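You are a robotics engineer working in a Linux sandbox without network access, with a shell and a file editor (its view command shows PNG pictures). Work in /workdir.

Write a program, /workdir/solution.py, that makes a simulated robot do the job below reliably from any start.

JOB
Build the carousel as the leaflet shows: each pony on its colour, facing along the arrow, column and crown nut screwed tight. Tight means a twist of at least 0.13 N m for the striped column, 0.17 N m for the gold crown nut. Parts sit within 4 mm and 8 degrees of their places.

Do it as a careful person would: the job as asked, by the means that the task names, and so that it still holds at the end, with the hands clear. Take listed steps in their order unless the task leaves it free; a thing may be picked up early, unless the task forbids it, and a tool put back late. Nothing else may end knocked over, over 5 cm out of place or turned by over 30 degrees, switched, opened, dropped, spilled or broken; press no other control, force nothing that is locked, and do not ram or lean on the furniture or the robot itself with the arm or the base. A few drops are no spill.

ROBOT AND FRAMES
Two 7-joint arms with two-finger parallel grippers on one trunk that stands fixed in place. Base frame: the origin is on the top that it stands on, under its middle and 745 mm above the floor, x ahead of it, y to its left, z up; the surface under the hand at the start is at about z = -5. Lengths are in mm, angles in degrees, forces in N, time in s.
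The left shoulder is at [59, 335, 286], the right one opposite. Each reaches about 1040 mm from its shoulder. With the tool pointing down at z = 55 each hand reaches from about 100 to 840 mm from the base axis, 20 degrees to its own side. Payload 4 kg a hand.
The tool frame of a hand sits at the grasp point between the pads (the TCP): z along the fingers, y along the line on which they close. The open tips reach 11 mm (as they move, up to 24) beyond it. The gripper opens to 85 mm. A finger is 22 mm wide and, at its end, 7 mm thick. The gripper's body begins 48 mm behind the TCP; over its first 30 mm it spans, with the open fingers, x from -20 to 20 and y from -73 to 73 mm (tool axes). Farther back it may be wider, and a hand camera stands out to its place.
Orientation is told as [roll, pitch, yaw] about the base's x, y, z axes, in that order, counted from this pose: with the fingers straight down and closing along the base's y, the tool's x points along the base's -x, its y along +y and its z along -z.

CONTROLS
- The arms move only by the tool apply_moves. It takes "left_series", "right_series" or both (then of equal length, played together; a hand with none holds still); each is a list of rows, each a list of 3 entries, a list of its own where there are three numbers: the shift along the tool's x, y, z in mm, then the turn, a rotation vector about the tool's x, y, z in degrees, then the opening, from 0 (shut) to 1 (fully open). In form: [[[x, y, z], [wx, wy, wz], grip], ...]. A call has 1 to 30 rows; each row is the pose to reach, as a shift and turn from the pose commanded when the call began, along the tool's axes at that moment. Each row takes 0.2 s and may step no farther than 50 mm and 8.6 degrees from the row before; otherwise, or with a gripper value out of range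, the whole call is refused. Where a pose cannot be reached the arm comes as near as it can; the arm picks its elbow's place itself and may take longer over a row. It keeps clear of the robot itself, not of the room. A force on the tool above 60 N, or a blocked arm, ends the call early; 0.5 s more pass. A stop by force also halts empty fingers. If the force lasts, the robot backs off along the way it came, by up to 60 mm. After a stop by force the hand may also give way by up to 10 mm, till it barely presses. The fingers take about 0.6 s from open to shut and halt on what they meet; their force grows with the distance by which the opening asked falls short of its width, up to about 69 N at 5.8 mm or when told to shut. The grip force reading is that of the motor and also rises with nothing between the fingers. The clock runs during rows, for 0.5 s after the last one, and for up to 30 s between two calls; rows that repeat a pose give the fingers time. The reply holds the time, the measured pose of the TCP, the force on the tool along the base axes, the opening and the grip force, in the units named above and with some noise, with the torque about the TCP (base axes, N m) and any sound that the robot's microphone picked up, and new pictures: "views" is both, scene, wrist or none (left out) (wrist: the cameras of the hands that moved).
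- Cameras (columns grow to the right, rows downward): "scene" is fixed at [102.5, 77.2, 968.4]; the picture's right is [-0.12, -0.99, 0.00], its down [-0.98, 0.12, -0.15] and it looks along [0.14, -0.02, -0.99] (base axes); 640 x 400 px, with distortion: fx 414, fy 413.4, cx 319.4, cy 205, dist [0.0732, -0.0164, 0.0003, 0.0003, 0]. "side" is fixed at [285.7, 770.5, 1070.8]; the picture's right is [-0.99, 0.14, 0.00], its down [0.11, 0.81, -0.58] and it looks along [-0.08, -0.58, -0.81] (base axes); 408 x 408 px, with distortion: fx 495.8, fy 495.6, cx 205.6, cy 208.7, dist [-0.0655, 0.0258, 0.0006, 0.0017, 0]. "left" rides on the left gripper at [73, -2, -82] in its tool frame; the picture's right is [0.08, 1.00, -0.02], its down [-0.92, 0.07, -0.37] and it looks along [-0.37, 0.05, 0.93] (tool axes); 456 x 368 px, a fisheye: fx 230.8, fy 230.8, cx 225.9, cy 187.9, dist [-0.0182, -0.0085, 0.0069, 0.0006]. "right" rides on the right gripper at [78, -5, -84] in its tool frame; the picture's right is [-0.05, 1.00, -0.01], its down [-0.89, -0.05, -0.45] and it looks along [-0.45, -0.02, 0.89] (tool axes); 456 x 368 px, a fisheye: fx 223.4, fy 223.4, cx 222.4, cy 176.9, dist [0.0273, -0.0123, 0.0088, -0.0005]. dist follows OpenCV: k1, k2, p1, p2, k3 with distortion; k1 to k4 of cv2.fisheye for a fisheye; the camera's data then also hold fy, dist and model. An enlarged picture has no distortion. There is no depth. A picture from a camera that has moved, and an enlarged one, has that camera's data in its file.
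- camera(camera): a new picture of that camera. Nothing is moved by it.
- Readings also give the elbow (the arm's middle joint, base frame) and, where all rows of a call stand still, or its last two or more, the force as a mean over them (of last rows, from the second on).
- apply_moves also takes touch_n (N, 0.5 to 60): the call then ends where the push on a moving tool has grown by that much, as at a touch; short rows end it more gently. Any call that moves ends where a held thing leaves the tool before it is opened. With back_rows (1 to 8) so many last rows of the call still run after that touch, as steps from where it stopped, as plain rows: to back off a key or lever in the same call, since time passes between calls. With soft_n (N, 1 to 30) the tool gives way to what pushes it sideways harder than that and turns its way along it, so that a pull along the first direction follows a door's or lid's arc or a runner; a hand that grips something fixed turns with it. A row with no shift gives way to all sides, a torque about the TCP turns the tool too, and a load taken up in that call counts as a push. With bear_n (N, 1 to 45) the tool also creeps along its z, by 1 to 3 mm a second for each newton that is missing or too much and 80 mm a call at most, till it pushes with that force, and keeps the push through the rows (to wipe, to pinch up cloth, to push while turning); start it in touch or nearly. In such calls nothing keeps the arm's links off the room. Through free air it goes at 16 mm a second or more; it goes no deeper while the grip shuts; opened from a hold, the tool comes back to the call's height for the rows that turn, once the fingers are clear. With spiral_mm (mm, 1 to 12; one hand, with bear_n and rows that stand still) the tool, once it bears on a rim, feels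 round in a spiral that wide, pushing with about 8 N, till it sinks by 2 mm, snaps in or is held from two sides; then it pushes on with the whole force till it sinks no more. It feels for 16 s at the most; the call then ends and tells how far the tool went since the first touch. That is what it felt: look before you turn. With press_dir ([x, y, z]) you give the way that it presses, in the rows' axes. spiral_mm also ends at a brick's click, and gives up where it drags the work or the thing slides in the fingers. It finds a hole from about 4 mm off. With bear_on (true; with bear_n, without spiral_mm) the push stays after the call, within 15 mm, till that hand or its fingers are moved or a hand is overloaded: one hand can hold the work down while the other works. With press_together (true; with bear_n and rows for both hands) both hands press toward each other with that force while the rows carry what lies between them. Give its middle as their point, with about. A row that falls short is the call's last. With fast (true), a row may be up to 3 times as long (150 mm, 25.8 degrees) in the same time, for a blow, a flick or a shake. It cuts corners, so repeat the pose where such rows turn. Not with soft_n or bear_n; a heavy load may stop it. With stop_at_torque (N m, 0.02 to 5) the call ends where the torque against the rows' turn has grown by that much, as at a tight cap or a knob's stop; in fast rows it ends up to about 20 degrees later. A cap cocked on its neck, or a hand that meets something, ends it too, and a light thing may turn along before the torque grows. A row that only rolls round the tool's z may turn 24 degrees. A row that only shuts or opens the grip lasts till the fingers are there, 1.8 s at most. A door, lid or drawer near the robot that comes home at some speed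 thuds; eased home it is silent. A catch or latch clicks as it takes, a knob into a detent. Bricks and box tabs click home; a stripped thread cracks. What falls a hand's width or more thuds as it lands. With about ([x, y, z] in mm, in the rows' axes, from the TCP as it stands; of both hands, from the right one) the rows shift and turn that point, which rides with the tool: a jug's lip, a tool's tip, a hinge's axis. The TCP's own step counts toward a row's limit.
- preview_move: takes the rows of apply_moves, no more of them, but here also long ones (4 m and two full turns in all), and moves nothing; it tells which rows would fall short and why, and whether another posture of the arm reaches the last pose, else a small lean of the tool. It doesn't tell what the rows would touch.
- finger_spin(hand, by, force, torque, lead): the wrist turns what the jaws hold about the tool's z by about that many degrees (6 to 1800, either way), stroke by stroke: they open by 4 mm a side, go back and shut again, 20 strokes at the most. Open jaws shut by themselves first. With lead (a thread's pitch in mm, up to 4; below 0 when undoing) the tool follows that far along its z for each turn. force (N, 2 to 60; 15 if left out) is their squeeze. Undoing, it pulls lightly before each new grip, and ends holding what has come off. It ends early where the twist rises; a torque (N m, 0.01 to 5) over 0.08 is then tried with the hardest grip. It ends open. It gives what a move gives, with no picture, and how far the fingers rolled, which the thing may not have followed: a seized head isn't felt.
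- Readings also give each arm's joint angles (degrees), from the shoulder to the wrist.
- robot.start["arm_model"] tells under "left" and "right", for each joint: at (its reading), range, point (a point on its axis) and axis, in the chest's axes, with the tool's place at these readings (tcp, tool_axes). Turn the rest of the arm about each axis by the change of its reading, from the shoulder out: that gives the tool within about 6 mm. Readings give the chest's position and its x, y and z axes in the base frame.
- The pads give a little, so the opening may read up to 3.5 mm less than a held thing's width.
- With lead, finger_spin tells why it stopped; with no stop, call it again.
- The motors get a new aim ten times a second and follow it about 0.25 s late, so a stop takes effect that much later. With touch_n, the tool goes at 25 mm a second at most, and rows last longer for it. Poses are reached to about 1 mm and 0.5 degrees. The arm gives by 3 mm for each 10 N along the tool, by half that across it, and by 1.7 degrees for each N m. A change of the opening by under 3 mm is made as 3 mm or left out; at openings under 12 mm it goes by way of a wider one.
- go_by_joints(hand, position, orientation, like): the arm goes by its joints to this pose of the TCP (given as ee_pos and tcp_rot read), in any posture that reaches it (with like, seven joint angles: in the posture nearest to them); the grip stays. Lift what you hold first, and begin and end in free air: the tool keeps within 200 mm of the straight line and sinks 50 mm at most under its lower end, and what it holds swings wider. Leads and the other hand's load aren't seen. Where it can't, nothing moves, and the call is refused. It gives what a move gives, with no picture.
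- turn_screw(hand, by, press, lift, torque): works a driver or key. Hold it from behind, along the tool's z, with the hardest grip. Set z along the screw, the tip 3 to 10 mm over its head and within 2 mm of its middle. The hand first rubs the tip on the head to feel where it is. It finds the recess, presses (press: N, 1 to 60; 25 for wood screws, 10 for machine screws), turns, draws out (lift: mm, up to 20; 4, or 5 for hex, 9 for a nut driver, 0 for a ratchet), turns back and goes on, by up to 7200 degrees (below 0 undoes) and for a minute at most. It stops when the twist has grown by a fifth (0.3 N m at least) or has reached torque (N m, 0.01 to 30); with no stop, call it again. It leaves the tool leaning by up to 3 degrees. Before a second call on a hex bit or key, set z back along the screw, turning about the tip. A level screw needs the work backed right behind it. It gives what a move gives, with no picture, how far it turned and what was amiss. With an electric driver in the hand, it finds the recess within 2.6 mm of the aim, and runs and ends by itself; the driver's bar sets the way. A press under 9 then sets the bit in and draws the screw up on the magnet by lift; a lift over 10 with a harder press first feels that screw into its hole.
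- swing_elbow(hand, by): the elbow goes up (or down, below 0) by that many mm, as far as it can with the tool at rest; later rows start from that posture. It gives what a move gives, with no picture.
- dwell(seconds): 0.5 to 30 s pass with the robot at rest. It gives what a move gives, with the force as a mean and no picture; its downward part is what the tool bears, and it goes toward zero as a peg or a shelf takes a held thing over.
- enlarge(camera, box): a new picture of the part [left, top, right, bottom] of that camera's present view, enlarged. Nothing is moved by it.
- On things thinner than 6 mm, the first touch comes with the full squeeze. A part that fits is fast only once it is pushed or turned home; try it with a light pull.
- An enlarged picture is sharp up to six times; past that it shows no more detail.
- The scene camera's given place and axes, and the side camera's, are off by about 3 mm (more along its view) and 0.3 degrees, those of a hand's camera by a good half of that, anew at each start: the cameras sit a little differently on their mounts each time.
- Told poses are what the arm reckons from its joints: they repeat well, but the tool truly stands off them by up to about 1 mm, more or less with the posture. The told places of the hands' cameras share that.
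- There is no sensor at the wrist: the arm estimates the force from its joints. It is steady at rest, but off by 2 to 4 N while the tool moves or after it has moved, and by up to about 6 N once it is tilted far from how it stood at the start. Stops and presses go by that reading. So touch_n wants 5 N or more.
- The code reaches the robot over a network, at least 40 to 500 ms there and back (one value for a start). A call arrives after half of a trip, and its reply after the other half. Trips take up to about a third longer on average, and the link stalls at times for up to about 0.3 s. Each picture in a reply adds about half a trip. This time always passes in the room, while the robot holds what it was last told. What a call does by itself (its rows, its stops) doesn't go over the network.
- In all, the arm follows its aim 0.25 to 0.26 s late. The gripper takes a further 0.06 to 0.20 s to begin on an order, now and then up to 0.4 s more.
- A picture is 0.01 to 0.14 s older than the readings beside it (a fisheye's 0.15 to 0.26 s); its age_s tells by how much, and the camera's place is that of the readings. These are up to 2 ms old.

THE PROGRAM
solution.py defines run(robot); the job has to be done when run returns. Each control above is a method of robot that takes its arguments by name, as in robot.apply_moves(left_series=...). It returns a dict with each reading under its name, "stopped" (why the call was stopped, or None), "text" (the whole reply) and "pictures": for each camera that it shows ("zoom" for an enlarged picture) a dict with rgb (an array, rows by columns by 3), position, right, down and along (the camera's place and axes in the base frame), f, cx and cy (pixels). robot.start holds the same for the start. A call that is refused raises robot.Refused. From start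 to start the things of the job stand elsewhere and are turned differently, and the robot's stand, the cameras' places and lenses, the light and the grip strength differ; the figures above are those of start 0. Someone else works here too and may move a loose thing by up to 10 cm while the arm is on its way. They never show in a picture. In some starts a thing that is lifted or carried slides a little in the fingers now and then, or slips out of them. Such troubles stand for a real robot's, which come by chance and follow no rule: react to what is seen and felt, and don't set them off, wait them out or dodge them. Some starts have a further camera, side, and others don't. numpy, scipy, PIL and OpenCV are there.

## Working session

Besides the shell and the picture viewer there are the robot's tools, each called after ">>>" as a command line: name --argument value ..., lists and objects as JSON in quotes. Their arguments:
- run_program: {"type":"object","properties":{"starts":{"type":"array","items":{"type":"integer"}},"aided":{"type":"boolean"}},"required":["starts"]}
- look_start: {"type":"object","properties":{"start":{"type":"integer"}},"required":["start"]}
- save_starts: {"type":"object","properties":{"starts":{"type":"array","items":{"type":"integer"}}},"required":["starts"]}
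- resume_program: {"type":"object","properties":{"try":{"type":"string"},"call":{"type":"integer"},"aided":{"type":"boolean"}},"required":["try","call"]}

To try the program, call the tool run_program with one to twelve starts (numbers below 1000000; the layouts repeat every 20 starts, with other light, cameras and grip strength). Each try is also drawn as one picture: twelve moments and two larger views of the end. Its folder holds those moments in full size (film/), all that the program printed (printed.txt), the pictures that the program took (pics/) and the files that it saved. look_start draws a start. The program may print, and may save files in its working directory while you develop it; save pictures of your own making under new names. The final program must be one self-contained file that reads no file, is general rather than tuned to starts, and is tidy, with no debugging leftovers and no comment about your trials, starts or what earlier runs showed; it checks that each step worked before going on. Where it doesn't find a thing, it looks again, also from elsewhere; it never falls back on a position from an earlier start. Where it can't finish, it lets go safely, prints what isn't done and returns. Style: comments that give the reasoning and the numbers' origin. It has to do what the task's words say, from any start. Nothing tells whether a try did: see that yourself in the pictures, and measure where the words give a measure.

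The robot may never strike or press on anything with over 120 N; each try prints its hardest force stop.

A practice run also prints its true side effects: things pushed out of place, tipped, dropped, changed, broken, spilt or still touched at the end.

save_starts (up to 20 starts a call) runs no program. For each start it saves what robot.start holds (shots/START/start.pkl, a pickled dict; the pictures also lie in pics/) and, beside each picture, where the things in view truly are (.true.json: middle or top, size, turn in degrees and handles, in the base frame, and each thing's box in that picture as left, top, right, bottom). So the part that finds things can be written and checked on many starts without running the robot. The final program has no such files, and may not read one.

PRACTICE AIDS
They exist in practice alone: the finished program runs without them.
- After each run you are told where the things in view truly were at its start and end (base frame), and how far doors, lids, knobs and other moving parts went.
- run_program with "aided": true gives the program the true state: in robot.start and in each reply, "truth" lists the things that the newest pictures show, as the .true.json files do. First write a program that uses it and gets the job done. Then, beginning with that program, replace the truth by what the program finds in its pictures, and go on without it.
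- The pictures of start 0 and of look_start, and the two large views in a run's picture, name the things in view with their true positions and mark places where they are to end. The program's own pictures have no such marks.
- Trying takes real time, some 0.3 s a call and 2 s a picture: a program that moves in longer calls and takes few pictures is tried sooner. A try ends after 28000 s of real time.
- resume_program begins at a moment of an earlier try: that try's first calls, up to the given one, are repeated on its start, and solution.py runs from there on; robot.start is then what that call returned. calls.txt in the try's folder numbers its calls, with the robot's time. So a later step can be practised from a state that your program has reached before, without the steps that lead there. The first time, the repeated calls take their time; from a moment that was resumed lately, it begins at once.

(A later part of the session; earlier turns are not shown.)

```bash
cd /workdir; cat src/a_geometry.py src/b_shapes.py
```

```text
import contextlib
import dataclasses
import functools
import itertools
import math

import cv2
import numpy as np
from scipy.spatial import ConvexHull
from scipy.spatial.transform import Rotation

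X, Y, Z = np.eye(3)


class Setback(Exception):
    """A step did not work; it may be tried again."""


class NoWay(Setback):
    """A hand cannot get there from where it is."""


# ---------------------------------------------------------------- geometry
# Poses are 4 x 4 matrices; lengths are in mm and angles in degrees.

def unit(v):
    return np.asarray(v, float) / np.linalg.norm(v, axis=-1, keepdims=True)


def frame(origin=(0, 0, 0), axes=np.eye(3)):
    pose = np.eye(4)
    pose[:3, :3], pose[:3, 3] = axes, origin
    return pose


def shift(x=0.0, y=0.0, z=0.0):
    return frame((x, y, z))


def turn(axis, degrees):
    return frame(axes=Rotation.from_rotvec(unit(axis) * degrees, degrees=True).as_matrix())


def inverse(pose):
    return frame(-pose[:3, :3].T @ pose[:3, 3], pose[:3, :3].T)


def place(pose, points):
    return np.asarray(points) @ pose[:3, :3].T + pose[:3, 3]


def turn_vector(pose):
    return Rotation.from_matrix(pose[:3, :3]).as_rotvec(degrees=True)


def apart(a, b):
    """Distance and angle between two poses."""
    step = inverse(a) @ b
    return np.linalg.norm(step[:3, 3]), np.linalg.norm(turn_vector(step))


def between(a, b, share):
    step = inverse(a) @ b
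    axes = Rotation.from_rotvec(turn_vector(step) * share, degrees=True).as_matrix()
    return a @ frame(step[:3, 3] * share, axes)


def steps(total, longest):
    """The sums of equal steps, none longer than that, which make up the total."""
    return np.linspace(0, total, 1 + max(1, math.ceil(abs(total) / longest)))[1:]


def heading(pose):
    return math.degrees(math.atan2(pose[1, 0], pose[0, 0]))


def lean(pose):
    return math.degrees(math.acos(np.clip(pose[2, 2], -1, 1)))


def wrap(degrees, period=360.0):
    return (degrees + period / 2) % period - period / 2


def upright(origin, degrees=0.0):
    return frame(origin) @ turn(Z, degrees)


POINTING_DOWN = turn(Y, 180)    # the tool's axes at roll = pitch = yaw = 0


# ------------------------------------------------------------------ shapes
# A shape is a list of convex pieces, each a colour and its corner points.

class Shape:
    def __init__(self, pieces):
        self.pieces = [(colour, np.array(corners, float)) for colour, corners in pieces]
        self.colours = np.array([colour for colour, _ in pieces] + ["nothing"])
        self.corners = np.vstack([corners for _, corners in self.pieces])
        self.low, self.high = self.corners.min(0), self.corners.max(0)
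        self.middle = (self.low + self.high) / 2
        self.radius = np.linalg.norm(self.corners - self.middle, axis=1).max()
        self.slack = max(1.6, self.radius / 30)    # how far off a rough match may be
        planes, edges, self.owners = [], [], []
        for number, (_, corners) in enumerate(self.pieces):
            hull = ConvexHull(corners)
            planes.append(np.unique(hull.equations.round(6), axis=0))
            normals = hull.equations[:, :3]
            for face, k in itertools.product(range(len(normals)), range(3)):
                other = hull.neighbors[face, k]
                if face < other and normals[face] @ normals[other] < 0.99999:
                    edges.append([*corners[np.delete(hull.simplices[face], k)], normals[face], normals[other]])
                    self.owners.append(number)
        self.edges, self.owners = np.array(edges), np.array(self.owners)
        self.planes = np.vstack(planes).astype(np.float32)
        self.firsts = np.cumsum([0] + [len(p) for p in planes[:-1]])

    def along_edges(self, spacing):
        points = np.vstack([np.linspace(a, b, 2 + int(np.linalg.norm(b - a) / spacing)) for a, b, _, _ in self.edges])
        return points[np.unique(np.round(points / spacing), axis=0, return_index=True)[1]]

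    def skin(self):
        """Points by which collisions are found."""
        return self.along_edges(max(3, self.radius / 50))

    def filling(self):
        """Points strewn through the shape, and the piece that each lies in."""
        points = np.random.default_rng(0).uniform(self.low, self.high, (3000, 3))
        depths = np.maximum.reduceat(points @ self.planes[:, :3].T + self.planes[:, 3], self.firsts, axis=1)
        inside = np.flatnonzero(depths.min(1) < 0)[:150]
        return points[inside], depths[inside].argmin(1)

    def anchor(self, colour):
        return np.vstack([corners for name, corners in self.pieces if name == colour]).mean(0)

    def hit(self, eye, points):
        """The piece (-1: none) that each ray from the eye meets first, and at what share of the way to its point."""
        slope = (points - eye).astype(np.float32) @ self.planes[:, :3].T + np.float32(1e-9)
        share = -(self.planes @ np.r_[eye, 1].astype(np.float32)) / slope
        enters = np.maximum.reduceat(np.where(slope < 0, share, 0), self.firsts, axis=1)
        leaves = np.minimum.reduceat(np.where(slope > 0, share, np.inf), self.firsts, axis=1)
        enters[(enters >= leaves) | (enters <= 0)] = np.inf
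        return np.where(np.isfinite(enters.min(1)), enters.argmin(1), -1), enters.min(1)

    def gap(self, points, enough):
        """About how far the nearest of the points lies outside the shape, but no more than enough."""
        points = points[((points > self.low - enough) & (points < self.high + enough)).all(1)]
        heights = points.astype(np.float32) @ self.planes[:, :3].T + self.planes[:, 3]
        return np.maximum.reduceat(heights, self.firsts, axis=1).min(initial=enough)

    def outline(self, eye, spacing, finest):
        """Points on the borders of colour that the eye sees, with their outward normals and inner colours."""
        a, b, n1, n2 = self.edges.transpose(1, 0, 2)
        rim = np.flatnonzero(np.sum((eye - a) * n1, 1) * np.sum((eye - a) * n2, 1) < 0)
        ends = np.r_[0, np.cumsum(np.linalg.norm(np.cross(b - a, unit(a - eye))[rim], axis=1))]
        share, index = np.modf(np.interp(np.arange(spacing / 2, ends[-1], spacing), ends, np.arange(len(ends))))
        index = rim[index.astype(int)]
        points = a[index] + share[:, None] * (b - a)[index]
        normals = unit(np.cross((b - a)[index], points - eye))
        normals *= np.sign(np.sum(normals * (n1 + n2)[index], 1))[:, None]
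        deeper, inner, outer = (self.hit(eye, points + side * normals)[0] for side in (-finest, -0.3, 0.3))
        colours = self.colours[inner]
        seen = (inner == self.owners[index]) & (colours == self.colours[deeper]) & (colours != self.colours[outer])
        return points[seen], normals[seen], colours[seen]


def block(xs, ys, zs):
    return list(itertools.product(xs, ys, zs))


def lathe(profile, angles=range(0, 360, 15)):
    """A profile of (radius, z) swept about z."""
    return [(r * math.cos(a), r * math.sin(a), z) for r, z in profile for a in np.radians(angles)]


def plate(outline, half):
    """An outline of (x, z) with a half thickness along y."""
    return [(x, y, z) for x, z in outline for y in (-half, half)]


def tip_reach(opening):
    """How far the fingertips lie beyond the TCP: they swing on 57.5 mm links, from 11 mm open to 24 mm shut."""
    return math.sqrt(57.5**2 - (opening / 2 - 5.7)**2) - 33


@functools.lru_cache(maxsize=None)
def gripper_shape(opening, first=0, last=None):
    """The hand in its tool frame, or a run of its pieces: two pads, two fingers, links, body, wrist and camera."""
    y, z = opening / 2, tip_reach(opening)
    finger = [(11, [(y, z), (y + 7.5, z), (y + 7.5, z - 37.5), (y, z - 37.5)]),
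              (8, [(y + 7, z - 5), (y + 13, z - 11), (y + 16, z - 38), (y + 7, z - 38)]),
              (14, [(y + 14, z - 34), (y + 32, z - 47), (60 + y / 3, -55 - y / 2), (60 + y / 4, -94), (25, -94)]),
              (20, [(y + 1, z - 39), (y + 14, z - 39), (y + 15, z - 48), (20, -84), (6, -78)])]
    pieces = [[(x, side * v, w) for v, w in outline for x in (-half, half)]
              for half, outline in finger for side in (-1, 1)]
    pieces += [block((-31, 31), (-22, 22), [-63]) + block((-32, 32), (-43, 43), (-78, -105)),
               lathe([(39, -100), (46, -145), (46, -270)], range(0, 360, 30)),
               lathe([(46, -240), (62, -280), (62, -340), (46, -360)], range(0, 360, 30)),
               block((-54, -34), (-22, 22), (-122, -86)),
               block((0, 80), (-48, 48), (-168, -142)),
               block((30, 100), (-22, 22), (-125, -86))]
    return Shape([("black", piece) for piece in pieces[first:last]])


def pads_shape():
    """The fully open pads in detail, with their rounded tips."""
    tip = [(side * (6.2 + 4.7 * math.cos(a)), 6.2 + 4.7 * math.sin(a))
           for side in (-1, 1) for a in np.radians([0, 30, 60, 90])]
    pad = np.array(plate(tip + [(-10.9, -26.5), (10.9, -26.5)], 3.3))
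    return Shape([("black", pad + side * 45.5 * Y) for side in (-1, 1)])


# The kit's parts at their nominal size (platform 160 mm across, column 130 mm
# high), as measured in enlarged pictures. Each has its origin under its axis.

DECK = 22.0    # height of the platform's deck, in which its origin lies
PONY_COLOURS = ("teal", "purple", "pink", "yellow")    # in the leaflet's order
SOCKETS = {colour: turn(Z, angle) @ shift(x=53) @ turn(Z, 90)    # x runs along the arrow
           for colour, angle in zip(PONY_COLOURS, (0, 90, 270, 180))}


def platform_shape():
    around = range(0, 360, 6)
    arrow = [(x, y, z) for x, y in [(-20, -12), (-20, 12), (12, -12), (12, 12), (30, 0)] for z in (0, 0.1)]
    pieces = [("red", lathe([(80.1, -19.5), (80.1, -2.5)], around)),
              ("wood", lathe([(80, -2.5), (80, -0.6), (79.4, 0)], around)),
              ("gold", lathe([(5, 0), (5, 6.7), (3.4, 11.3)]))]
    for colour, socket in SOCKETS.items():
        pieces += [(colour, place(socket, arrow)), ("black", place(socket, block((-4.2, 4.2), (-4.2, 4.2), (0.1, 0.2))))]
    return Shape(pieces)


def column_shape():
    bands = itertools.pairwise([13, 21.2, 26.2, 35.4, 40.4, 49.5, 54.5, 63.7, 68.7, 74.2])
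    return Shape([("gold", lathe([(15, 0), (15, 8), (12, 13)])),
                  *[(colour, lathe([(radius, low), (radius, high)]))
                    for (colour, radius), (low, high) in zip(itertools.cycle([("cream", 12), ("brick", 12.2)]), bands)],
                  ("gold", lathe([(12, 74.2), (15, 81.5), (14, 82.7)])),
                  ("gold", lathe([(4.7, 82.7), (4.7, 126.5), (3.4, 130)]))])


def pony_shape(colour):
    coat = [[(-18.7, 59.1), (-16.2, 61.6), (9, 61.6), (16.6, 52.9), (16.7, 49.2), (11.4, 45.6), (-11.1, 45.6),
             (-18.9, 48.4)],
            [(-18.9, 48.4), (-23.7, 33.7), (-19.2, 32.2), (-11.1, 45.6)],
            [(11.4, 45.6), (20.8, 32.9), (24.6, 35.2), (16.7, 49.2)],
            [(9, 61.6), (12.2, 74), (19.6, 67.2), (16.6, 52.9)],
            [(12.2, 74), (17.7, 77.9), (30.3, 68.8), (27.7, 64), (19.6, 67.2)]]
    hair = [[(4.3, 61.8), (7.9, 75.3), (13.5, 81.6), (15.9, 78.8), (8.1, 61.3)],
            [(-18.5, 59.9), (-24.8, 60.5), (-29, 49.4), (-27.7, 48.3), (-21.2, 53.4)]]
    return Shape([("gold", block((-4, 4), (-4, 4), (0, 20.2))),
                  ("gold", lathe([(2.5, 20.2), (2.5, 96), (1.7, 97)], range(0, 360, 30))),
                  ("gold", plate([(-8.3, 52.6), (2.4, 52.6), (3.5, 61.9), (-9.7, 61.9)], 6)),
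                  *[(colour, plate(outline, 5.4)) for outline in coat],
                  *[("white", plate(outline, 2.7)) for outline in hair]])


def canopy_shape():
    sectors = [(colour, lathe([(0, 0), (79.5, 0), (79.5, 10.2), (15.8, 29), (0, 29)], np.linspace(a, a + 30, 5)))
               for colour, a in zip(itertools.cycle(("white", "red")), range(0, 360, 30))]
    return Shape(sectors + [("red", lathe([(15.8, 29), (15.8, 44.8)])), ("black", lathe([(5.3, 44.8), (5.3, 44.9)]))])


def nut_shape():
    return Shape([("gold", lathe([(12.6, 0), (13.7, 2.6), (13.7, 14.9), (10, 23.2), (4.5, 32)])),
                  ("black", lathe([(3.2, 32), (3.2, 32.1)])), ("black", lathe([(5.2, -0.1), (5.2, 0)]))])


def pennant_shape():
    knob = [(6 * math.sin(a), 53 + 6 * math.cos(a)) for a in np.radians(range(0, 181, 30))]
    return Shape([("white", lathe([(2.6, 0), (3, 1), (3, 48)], range(0, 360, 30))), ("blue", lathe(knob, range(0, 360, 30))),
                  ("blue", plate([(2.5, 29.5), (2.5, 47.1), (29.8, 38.8)], 1.1))])


PONY_STANDS = [shift(x, y) for x in (-270, -170) for y in (-75, 10)]
PENNANT_STAND, DOWEL = shift(-220, 90), shift(150, -85)


def board_shape():
    """The board's green top, in which its origin lies, with its rim, the stands and the column's dowel."""
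    pieces = [("wood", block((-330, 330), (-140, 140), (-5.6, -0.1))),
              ("green", block((-325, 325), (-135, 135), (-0.1, 0))),
              ("wood", place(DOWEL, lathe([(4, 0), (4, 13.5)], range(0, 360, 45)))),
              ("wood", place(PENNANT_STAND, block((-15, 15), (-15, 15), (0, 13.5)))),
              ("black", place(PENNANT_STAND, lathe([(3.5, 13.5), (3.5, 13.6)])))]
    for stand in PONY_STANDS:
        pieces += [("wood", place(stand, block((-17, 17), (-17, 17), (0, 13.5)))),
                   ("black", place(stand, block((-4.7, 4.7), (-4.7, 4.7), (13.5, 13.6))))]
    return Shape(pieces)


@functools.lru_cache(maxsize=None)
def surroundings_shape(wary):
    """In the board's frame: the table, the wall, the leaning leaflet, and the table's ends, where other things stand.

    Where there is no other way, the ends are left out and a finger may brush the leaflet, which stands loose.
    """
    edge = 175 if wary else 190
    pieces = [block((-700, 700), (-600, 500), (-60, -5.7)), block((-700, 700), (400, 500), (0, 800)),
              block((-520, 520), (edge, 400), [-5]) + block((-520, 520), (edge + 120, 400), [275]),
              block((-700, -430), (-150, 400), (0, 215)), block((410, 700), (-400, 400), (0, 215)),
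              block((365, 410), (-90, 150), (-5, 25))]
    return Shape([("wood", piece) for piece in pieces[:None if wary else 3]])


MAST_SLOPE = 0.19    # the camera mast leans backwards


def trunk_shape():
    """In the base frame: the camera mast with its foot, and the arms' bases, with the berth that the robot keeps."""
    around = range(0, 360, 30)
    pieces = [lathe([(53, -15), (53, 70)], around), block((-110, 78), (-30, 30), (60, 135)),
              [(x + 10 - MAST_SLOPE * z, y, z) for x, y, z in lathe([(30, 135), (45, 900)], around)],
              *[np.add(lathe([(63, -15), (63, 350)], around), (59, side * 335, 0)) for side in (-1, 1)]]
    return Shape([("black", piece) for piece in pieces])
```

```bash
cd /workdir; cat src/c_vision.py src/d_arm.py
```

```text
# ------------------------------------------------------------------ vision

class Thing:
    """A shape at a pose; size holds its scale factors along its own axes."""

    def __init__(self, name, shape, pose=None, size=(1.0, 1.0, 1.0)):
        self.name, self.shape, self.pose, self.size = name, shape, pose, np.asarray(size)

    def at(self, pose):
        return Thing(self.name, self.shape, pose, self.size)

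    def to_base(self, points):
        return place(self.pose, points * self.size)

    def to_own(self, points):
        return place(inverse(self.pose), points) / self.size

    def bear(self, pose):
        """A pose that is given in the shape's own frame, in the base frame."""
        return self.pose @ frame(pose[:3, 3] * self.size, pose[:3, :3])

    @property
    def middle(self):
        return self.to_base(self.shape.middle)

    def grounded(self, pose):
        """The pose, raised or lowered till the thing would rest on z = 0."""
        return shift(z=-self.at(pose).to_base(self.shape.corners)[:, 2].min()) @ pose

    def surround(self, margin):
        """Points that frame the thing with a margin."""
        corners = self.to_base(self.shape.corners)
        return np.vstack([corners + margin * way for way in (X, -X, Y, -Y)])

    def clearance(self, others, enough):
        """About how far the thing is from the nearest of the others, but no more than enough."""
        gap = enough
        for other in others:
            if gap > 0 and np.linalg.norm(other.middle - self.middle) < 1.1 * (self.shape.radius + other.shape.radius) + gap:
                for a, b in ((self, other), (other, self)):
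                    gap = min(gap, a.shape.gap(a.to_own(b.to_base(b.shape.skin)), max(gap, 0)))
        return gap

    def meets(self, eye, points):
        """At what share of its way to each point a ray from the eye meets the thing (inf: never)."""
        return self.shape.hit(self.to_own(eye), self.to_own(points))[1]

    def hides(self, eye, points):
        return self.meets(eye, points) < 0.995

    def tint(self, view, colour, others):
        """A sample of the pixels in which the view shows the thing's pieces of that colour."""
        box = view.pixels(self.to_base(self.shape.corners)).clip(0, view.rgb.shape[1::-1])
        behind = view.on_plane(np.random.default_rng(0).uniform(box.min(0), box.max(0), (1500, 2)), -50)
        pieces, shares = self.shape.hit(self.to_own(view.eye), self.to_own(behind))
        seen = self.shape.colours[pieces] == colour
        for other in [*view.hands, *others]:
            seen &= other.meets(view.eye, behind) > shares
        return view.colour_at(behind[None])[0, seen]

    def outline(self, view, spacing, others=()):
        """The shape's outline in the base frame, as far as the view shows it, and how many points make up the whole.

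        The whole counts as 150 mm at least, or a mere knob would pass for a part that is seen end on.
        """
        points, normals, colours = self.shape.outline(self.to_own(view.eye), spacing, 3 * view.grain(self.middle))
        points, normals = self.to_base(points), unit(normals / self.size) @ self.pose[:3, :3].T
        seen = view.shows(points)
        for other in [*view.hands, *others]:
            if seen.any():
                seen[seen] = ~other.hides(view.eye, points[seen])
        return points[seen], normals[seen], colours[seen], max(len(points), 150 / spacing)


def camera_pose(picture):
    return frame(picture["position"], np.c_[picture["right"], picture["down"], picture["along"]])


class View:
    """An enlarged picture, which is a plain pinhole picture."""

    def __init__(self, picture, offset=(0, 0, 0), hands=()):
        self.rgb = self.raw = cv2.GaussianBlur(picture["rgb"].astype(np.float32), (0, 0), 0.8)
        self.pose = frame(offset) @ camera_pose(picture)
        self.eye = self.pose[:3, 3]
        self.focal, self.centre = picture["f"], np.array([picture["cx"], picture["cy"]])
        self.hands = hands

    def balance(self, cast):
        self.rgb = self.raw * np.exp(-np.float32([cast[0], 0, cast[1]]))

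    def pixels(self, points):
        local = place(inverse(self.pose), points)
        return self.centre + self.focal * local[..., :2] / np.maximum(local[..., 2:], 1)

    def shows(self, points):
        pixels = self.pixels(points)
        return ((pixels > 3) & (pixels < np.array(self.rgb.shape[1::-1]) - 4)).all(-1)

    def colour_at(self, points):
        return cv2.remap(self.rgb, self.pixels(points).astype(np.float32), None, cv2.INTER_LINEAR,
                         borderMode=cv2.BORDER_REPLICATE)

    def on_plane(self, pixels, height):
        """Where the rays through these pixels reach that height."""
        rays = np.c_[(pixels - self.centre) / self.focal, np.ones(len(pixels))] @ self.pose[:3, :3].T
        return self.eye + rays * (height - self.eye[2]) / np.minimum(rays[:, 2:], -0.01)

    def grain(self, point):
        """The size of a pixel at this point."""
        return place(inverse(self.pose), point)[2] / self.focal


# Each colour as log(red / green) and log(blue / green), which shading leaves alone, counted from white.
HUES = {"blue": (-0.36, 0.46), "brick": (0.47, -0.13), "cream": (0.08, -0.09), "gold": (0.2, -0.66),
        "green": (-0.19, -0.15), "pink": (0.38, 0.17), "purple": (0.24, 0.44), "red": (0.75, 0.05),
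        "teal": (-0.58, -0.05), "white": (0.01, 0), "wood": (0.12, -0.2), "yellow": (0.16, -0.75)}


def hue(rgb):
    r, g, b = np.moveaxis(np.log(rgb + 10), -1, 0)
    return r - g - 0.05, b - g + 0.12    # the room's light is warm


def likeness(rgb, colour):
    """How much each pixel looks like the colour, from 0 to 1. Cameras differ most in how strong a hue comes out."""
    if colour == "black":
        return 1 / (1 + (rgb.mean(-1) / 100)**4)
    red, blue = hue(rgb)
    usual = math.hypot(*HUES[colour])
    along = (red * HUES[colour][0] + blue * HUES[colour][1]) / usual
    across = (red * HUES[colour][1] - blue * HUES[colour][0]) / usual
    nearest = np.clip(along, 0.8 * usual, 2.5 * usual)
    return 1 / (1 + (((along - nearest)**2 + across**2) / (0.16 + 0.15 * nearest)**2)**2)


def edge_evidence(inner, outer, deeper, colours):
    """Evidence, from 0 to 1, of a border between two pixels with the row's colour inside it.

    A change of hue counts more than one of brightness, which a shadow makes too.
    """
    r, g, b = np.moveaxis((inner - outer) / (inner + outer + 24), -1, 0)
    contrast = 4 * (r * r + g * g + b * b) - 11 / 9 * (r + g + b)**2
    alike = np.zeros(contrast.shape)
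    for colour in set(colours):
        alike[colours == colour] = likeness(deeper[colours == colour], colour)
    return contrast / (contrast + 0.06**2) * (0.1 + 0.9 * alike)


def edges_across(view, points, normals, colours, reach):
    """Offsets along the normals, and for each point and offset the evidence (0 to 1) that its border lies there."""
    step = max(view.grain(points.mean(0)), reach / 25)
    count = math.ceil(reach / step) + 3
    offsets = step * np.arange(-count, count + 1)
    rgb = view.colour_at(points[:, None] + offsets[:, None] * normals[:, None])
    change = np.linalg.norm(rgb[:, 1:-3] - rgb[:, 3:-1], axis=-1)
    before, here, after = change[:, :-2], change[:, 1:-1], change[:, 2:]
    peak = (here > before) & (here >= after)
    exact = offsets[3:-3] + step * peak * (after - before) / np.maximum(2 * (2 * here - before - after), 1e-6)
    inside = offsets[3:-3, None] - max(3 * step, 1.2)    # a part's very rim mirrors the room
    deeper = view.colour_at(points[:, None] + inside * normals[:, None])
    return exact, peak * edge_evidence(rgb[:, 1:-5], rgb[:, 5:-1], deeper, colours)


def fit(thing, views, spread, others=(), about=None, reach=6.0, size_spread=(0, 0)):
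    """Moves a thing till its outline lies on the views' edges. Returns it, and the share of the outline that does.

    spread tells how far the pose may be off: three shifts and three turns, in the frame about.
    """
    if about is None:
        about = frame(thing.middle)
    spread = np.r_[spread[:3], np.radians(spread[3:]), size_spread]
    first, state = thing, np.zeros(8)
    for blur in np.geomspace(reach / 2, 0.3, 7):
        rows, whole, names = [], 0, []
        for view in views:
            points, normals, colours, count = thing.outline(view, 1.5, others)
            whole += max(len(points), min(0.4 * count, 120))
            if len(points):
                lever, normal = place(inverse(about), points), normals @ about[:3, :3]
                grow = thing.to_own(points) * (normals @ thing.pose[:3, :3])
                slopes = np.c_[normal, np.cross(lever, normal), grow[:, :2].sum(1), grow[:, 2]] * spread
                width = max(blur, 0.7 * view.grain(points.mean(0)))
                rows.append((slopes, width, *edges_across(view, points, normals, colours, 3 * width + 1)))
                names.extend(colours)
        step = np.zeros(8)
        for _ in range(8):
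            stiffness, pull, found = np.eye(8), -state.copy(), []
            for slopes, width, offsets, evidence in rows:
                near = evidence * np.exp(-0.5 * ((offsets - (slopes @ step)[:, None]) / width)**2)
                weights, aims = near.max(1), offsets[np.arange(len(near)), near.argmax(1)]
                found.extend(weights)
                weighted = slopes.T * weights / (4 * width**2)
                stiffness, pull = stiffness + weighted @ slopes, pull + weighted @ aims
            step = np.linalg.solve(stiffness, pull)
        state += step
        change = state * spread
        move = frame(change[:3], Rotation.from_rotvec(change[3:6]).as_matrix())
        thing = Thing(first.name, first.shape, about @ move @ inverse(about) @ first.pose, first.size + change[[6, 6, 7]])
    # A look-alike, such as a printed line, may suit one colour well, so each main colour has to show.
    found, kinds = np.array(found), [np.array(names) == name for name in set(names)]
    return thing, min([found.sum() / max(whole, 1)] + [3 * found[kind].mean() for kind in kinds if kind.mean() > 0.25])


def grid(step, *counts):
    """Shifts on a grid, so many steps to either side along each axis."""
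    return step * np.array(list(itertools.product(*[range(-n, n + 1) for n in counts])), float)


def rough_match(view, outline, shifts, slack):
    """For each shift, the share of an outline that comes within slack of an edge."""
    points, normals, colours, count = outline
    if not len(points):
        return np.zeros(len(shifts))
    inner, outer = (view.colour_at((points + side * normals)[:, None] + shifts) for side in (-slack, slack))
    return edge_evidence(inner, outer, inner, colours).sum(0) / max(len(points), 0.6 * count)


def align(guesses, views, shifts, others=(), count=1):
    """The guesses that suit the views best, each moved by the best of the shifts."""
    tried = []
    for guess in guesses:
        slack = guess.shape.slack
        spacing = slack * (2 if len(guesses) == 1 else 3)
        match = sum(rough_match(view, guess.outline(view, spacing, others), shifts, slack) for view in views)
        tried.append((match.max(), guess.at(frame(shifts[match.argmax()]) @ guess.pose)))
    return [guess for _, guess in sorted(tried, key=lambda entry: -entry[0])[:count]]


def best_fit(guesses, *arguments, lead=0.05, **options):
    """The fit from the first guess, which is the likeliest, unless another is clearly better."""
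    fits = [fit(guess, *arguments, **options) for guess in guesses]
    return max(fits, key=lambda entry: entry[1] + lead * (entry is fits[0]))


def colour_spots(view, colour, radius):
    """Pixels around which edges of this colour run in several directions, with their strengths.

    Straight borders and wood grain, which run one way only, do not count.
    """
    logs = np.log(view.rgb + 10)
    dx, dy = (cv2.Sobel(logs, -1, *order, scale=0.25) for order in ((1, 0), (0, 1)))
    tensor = np.stack([np.sum(a * b, -1) for a, b in ((dx, dx), (dy, dy), (dx, dy))])
    tensor *= cv2.dilate(likeness(view.rgb, colour), np.ones((3, 3))) / (tensor[0] + tensor[1] + 0.15**2)
    blur = 0.7 * radius / view.grain(view.on_plane(np.array([view.rgb.shape[1::-1]]) / 2, 0)[0])
    xx, yy, xy = (cv2.GaussianBlur(layer, (0, 0), blur) for layer in tensor)
    strength = xx + yy - np.hypot(xx - yy, 2 * xy)
    rows, columns = np.nonzero((strength == cv2.dilate(strength, np.ones((9, 9)))) & (strength > 0.003))
    return np.c_[columns, rows], strength[rows, columns]


def set_at(thing, view, pixel, colour, rests):
    """The best guesses for a thing in one of its resting poses, with its piece of that colour near the pixel."""
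    marks = [thing.at(rest).to_base(thing.shape.anchor(colour)) for rest in rests]
    guesses = [thing.at(frame(view.on_plane(pixel[None], mark[2])[0] - mark) @ rest) for rest, mark in zip(rests, marks)]
    return align(guesses, [view], grid(1.4 * thing.shape.slack, 5, 5, 0), count=4)


def tumble(thing, views, colour, points):
    """The best guesses for a thing in any attitude, with its piece of that colour near one of the points.

    The best of many random poses climb, in ever smaller steps, to where the thing covers most of its own colours.
    """
    random, (marks, pieces) = np.random.default_rng(0), thing.shape.filling
    colours, kinds = np.unique(thing.shape.colours[pieces], return_inverse=True)
    anchor = thing.shape.anchor(colour) * thing.size
    charts = [np.stack([cv2.GaussianBlur(likeness(view.rgb, name), (0, 0), 1 / view.grain(points[0])) for name in colours])
              for view in views]

    def cover(turns, origins):
        cloud, total = origins[:, None] + (marks * thing.size - anchor) @ turns.inv().as_matrix(), 0
        for view, chart in zip(views, charts):
            pixels = view.pixels(cloud).clip(0, np.array(chart.shape[:0:-1]) - 1).astype(int)
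            spread = pixels - pixels.mean(1, keepdims=True)
            extent = np.abs(np.linalg.det(spread.transpose(0, 2, 1) @ spread))**0.25
            total += extent * (chart[kinds, pixels[..., 1], pixels[..., 0]].mean(1) - 0.35)
        return total

    turns, origins = Rotation.from_quat(random.normal(size=(8000, 4))), random.normal(random.choice(points, 8000), 3)
    best = np.argsort(cover(turns, origins))[-40:]
    for stride in np.geomspace(4, 0.7, 12):
        steps = random.normal(0, stride, (2, 40 * 25, 3)) * (np.arange(40 * 25) % 25 > 0)[:, None]
        turns = Rotation.from_rotvec(3 * steps[0], degrees=True) * turns[best.repeat(25)]
        origins = origins[best.repeat(25)] + steps[1]
        best = cover(turns, origins).reshape(40, 25).argmax(1) + 25 * np.arange(40)
    guesses = [thing.at(frame(origins[k], turns[k].as_matrix()) @ frame(-anchor)) for k in best]
    return align(guesses, views, grid(1.5, 1, 1, 1), count=4)


# -------------------------------------------------------------------- arms

OPEN = 85.0      # the gripper's full opening
TOUCH = 7.0      # N; the force reading wanders by up to 4 N in motion


class Chain:
    """An arm's kinematics: a ball joint at the shoulder, a hinge at the elbow and a ball joint at the wrist."""

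    def __init__(self, start, side):
        model = start["arm_model"][side]
        link = frame(start["chest position"], np.array(start["chest axes"]).T)
        self.points, self.axes = [], []    # with all joints at zero, where the arm points straight up
        for point, axis, angle in zip(np.array(model["point"]), model["axis"], model["at"]):
            self.points.append(place(link, point))
            self.axes.append(unit(link[:3, :3] @ axis))
            link = link @ frame(point) @ turn(axis, -angle) @ frame(-point)
        self.tool = link @ frame(model["tcp"], Rotation.from_matrix(np.array(model["tool_axes"]).T).as_matrix())
        self.low, self.high = np.array(model["range"]).T
        self.low[3] = 20    # a stretched arm could not lift what it has taken
        self.signs = np.sign(np.sum(self.axes, axis=1))
        self.shoulder = np.r_[self.points[0][:2], self.points[1][2]]
        self.upper, self.fore, self.hand = np.diff([p[2] for p in self.points[1::2]] + [self.tool[2, 3]])

    def forward(self, joints):
        link = np.eye(4)
        for point, axis, angle in zip(self.points, self.axes, joints):
            link = link @ frame(point) @ turn(axis, angle) @ frame(-point)
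        return link @ self.tool

    def posture(self, pose):
        """Joint angles for a tool pose, elbow up, and a strain that grows near the joints' limits (inf: no way)."""
        reach = place(pose, -self.hand * Z) - self.shoulder
        span = np.linalg.norm(reach)
        cosine = (span**2 - self.upper**2 - self.fore**2) / (2 * self.upper * self.fore)
        if abs(cosine) >= 1:
            return None, math.inf
        bend, ahead = math.acos(cosine), reach / span
        foot = (span**2 + self.upper**2 - self.fore**2) / (2 * span)
        swing = np.arange(-40.0, 41.0, 10.0)    # of the elbow about the line from shoulder to wrist
        out = Rotation.from_rotvec(np.outer(swing, ahead), degrees=True).apply(unit(Z - ahead[2] * ahead))
        along = (foot * ahead + math.sqrt(self.upper**2 - foot**2) * out) / self.upper
        hinge = np.cross(out, ahead)
        shoulder = np.stack([np.cross(hinge, along), hinge, along], -1)
        forearm = shoulder @ Rotation.from_rotvec(bend * Y).as_matrix()
        wrist = forearm.transpose(0, 2, 1) @ pose[:3, :3] @ self.tool[:3, :3].T

        def zyz(m, sign):
            return np.c_[np.arctan2(sign * m[:, 1, 2], sign * m[:, 0, 2]), sign * np.arccos(m[:, 2, 2].clip(-1, 1)),
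                         np.arctan2(sign * m[:, 2, 1], -sign * m[:, 2, 0])]

        joints = self.signs * np.degrees(np.c_[zyz(shoulder, np.where(shoulder[:, 2, 0] < 0, 1, -1)),
                                               np.full(len(swing), bend), zyz(wrist, 1)])
        # Room to the limits, in units of what the short moves around a pose may use up.
        room = np.minimum((joints - self.low) / [15, 10, 15, 10, 15, 6, 12], (self.high - joints) / [15, 10, 15, 2, 15, 5, 12])
        elbow = self.shoulder + self.upper * along
        links = np.concatenate([np.linspace(end, elbow, 9) for end in (self.shoulder, self.shoulder + reach)])
        mast = np.hypot(np.maximum(0, links[..., 0] + MAST_SLOPE * links[..., 2]), links[..., 1])    # pass in front of it
        other_arm = np.linalg.norm(links[..., :2] - self.shoulder[:2] * (1, -1), axis=2)
        room = np.c_[room, (np.minimum(mast, other_arm).min(0) - 105) / 15]
        strain = np.where(room.min(1) > 1, np.maximum(0, 3 - room).sum(1) + np.abs(swing) / 10, math.inf)
        return joints[strain.argmin()], strain.min()


def enlarge(robot, camera, lens, pose, points):
    """An enlarged picture of the points, by a camera with this lens at this pose; None if they are out of view."""
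    local = place(inverse(pose), points)
    across = np.hypot(local[:, 0], local[:, 1]) + 1e-9
    angle = np.arctan2(across, local[:, 2]).clip(0, 1.4)
    radius = angle if lens.get("model") == "fisheye" else np.tan(angle)
    radius = radius * (1 + lens["dist"][0] * radius**2) if "dist" in lens else radius
    pixels = [lens["cx"], lens["cy"]] + lens["f"] * local[:, :2] * (radius / across)[:, None]
    limit = np.array(lens["rgb"].shape[1::-1])
    middle, half = (pixels.max(0) + pixels.min(0)) / 2, np.maximum(np.ptp(pixels, axis=0), limit[0] / 7) / 2
    low, high = np.clip([middle - half, middle + half], 0, limit).round().astype(int)
    if min(high - low) < 25:
        return None
    return robot.enlarge(camera=camera, box=[*low.tolist(), *high.tolist()])["pictures"]["zoom"]


class Arm:
    def __init__(self, robot, side):
        self.robot, self.side = robot, side
        self.chain = Chain(robot.start, side)
        self.twists = []    # all readings of the torque about the vertical
        self.read(robot.start)
        self.opening = OPEN
        self.lens = robot.start["pictures"][side]
        self.mount = inverse(self.pose) @ camera_pose(self.lens)
        self.mount_error, self.mount_match = np.zeros(3), 0.0
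        self.load = None    # the thing in the fingers, with its pose in the tool frame

    def read(self, reply):
        axes = Rotation.from_euler("xyz", reply[f"{self.side}_tcp_rot"], degrees=True).as_matrix()
        self.pose = frame(reply[f"{self.side}_ee_pos"], axes) @ POINTING_DOWN
        self.width = reply[f"{self.side}_grip_width"]
        self.joints = np.array(reply[f"{self.side}_joint angles"])
        self.force = np.array(reply[f"{self.side}_wrist_force"])
        self.twists.append(reply[f"{self.side}_ft_torque"][2])

    def command(self, control, **arguments):
        try:
            reply = control(**arguments)
        except self.robot.Refused as refusal:
            raise NoWay(str(refusal)) from refusal
        width = self.width
        self.read(reply)
        if self.load and not self.grips():
            raise Setback(f"the {self.load.name} slipped out of the fingers")
        if self.load and self.width < width - 4:    # it may hang lower by the length of the column's spindle
            self.load.pose = frame(-45 * self.pose[2, :3]) @ self.load.pose
            raise Setback(f"the {self.load.name} slid in the fingers")
        return reply

    def grips(self):
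        return self.width > self.opening + 1.2

    def folded(self, degrees):
        """The tool's pose with the arm drawn in, high over the work, and swung out to its side by that angle."""
        x, y, _ = self.chain.shoulder
        return upright((x, y, 380), np.sign(y) * degrees) @ upright((276, 0, 0), np.sign(y) * 90) @ POINTING_DOWN

    def hand(self, pose=None, opening=None):
        return Thing("hand", gripper_shape(round(self.width if opening is None else opening)),
                     self.pose if pose is None else pose)

    def play(self, poses, **options):
        """Moves through the poses; returns why it was stopped, if it was."""
        moves = [inverse(self.pose) @ pose for pose in poses]
        rows = [[move[:3, 3].tolist(), turn_vector(move).tolist(), self.opening / OPEN] for move in moves]
        reply = self.command(self.robot.apply_moves, **{f"{self.side}_series": rows}, **options)
        if not reply["stopped"] and "out of reach" in reply["text"] and max(apart(self.pose, poses[-1])) > 4:
            raise NoWay(f"the {self.side} hand fell short")
        return reply["stopped"]

    def slide(self, goal, stride=25.0, **options):
        """Moves in a straight line, by at most stride mm a row."""
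        far, angle = apart(self.pose, goal)
        count = min(30, max(1, math.ceil(far / stride), math.ceil(angle / 8)))
        return self.play([between(self.pose, goal, (k + 1) / count) for k in range(count)], **options)

    def settle(self, goal):
        """Comes down to a pose in steps, each of which takes up the lag that the joints' friction has left."""
        return any(self.slide(shift(z=rise) @ goal, 5, touch_n=TOUCH) for rise in (3, 1.5, 0))

    def swing(self, goal, joints):
        """Goes by the joints; in halves where the robot finds no way in one piece."""
        middle = (self.joints + joints) / 2
        halfway = self.chain.forward(middle)
        stray = halfway[:3, 3] - (self.pose[:3, 3] + goal[:3, 3]) / 2
        short = np.abs(joints - middle).max() < 10
        if short or np.linalg.norm(stray) < 150 and stray[2] > -35:    # one call may stray 200 mm, and sink 50
            angles = Rotation.from_matrix((goal @ POINTING_DOWN)[:3, :3]).as_euler("xyz", degrees=True)
            try:
                return self.command(self.robot.go_by_joints, hand=self.side, position=goal[:3, 3].tolist(),
                                    orientation=angles.tolist(), like=joints.tolist())["stopped"]
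            except NoWay:
                if short:
                    raise
        return self.swing(halfway, middle) or self.swing(goal, joints)

    def set_fingers(self, opening):
        if opening != self.opening:
            self.opening = opening
            self.play([self.pose])

    def relax(self):
        """Takes a push off the work, so that the tool does not sink when the fingers open (it gives 0.3 mm a N)."""
        for _ in range(3):
            if self.force[2] > 3:
                self.play([shift(z=0.3 * self.force[2]) @ self.pose])

    def look(self, points):
        """A view of these points. The pause lets the arm come to rest, as a picture is up to 0.26 s old."""
        self.command(self.robot.dwell, seconds=0.5)
        picture = enlarge(self.robot, self.side, self.lens, self.pose @ self.mount, points)
        if picture is None:
            raise Setback(f"the {self.side} camera does not see the place")
        return View(picture, self.pose[:3, :3] @ self.mount_error, [self.hand()])

    def calibrate(self):
        """Finds how far the camera sits off its told place, from where it sees the open fingertips."""
        pads = Thing("pads", pads_shape(), self.pose)
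        views = [self.look(place(self.pose, block((-16, 16), (side * 36, side * 55), (-18, 16)))) for side in (-1, 1)]
        for view in views:
            view.hands = [Thing("links", gripper_shape(OPEN, 2), self.pose)]
        seen, match = best_fit(align([pads], views, grid(1, 4, 4, 4)), views, [2, 2, 2, 0, 0, 0], reach=4)
        if match > max(self.mount_match, 0.55):
            self.mount_error, self.mount_match = self.mount_error - (inverse(pads.pose) @ seen.pose)[:3, 3], match
```

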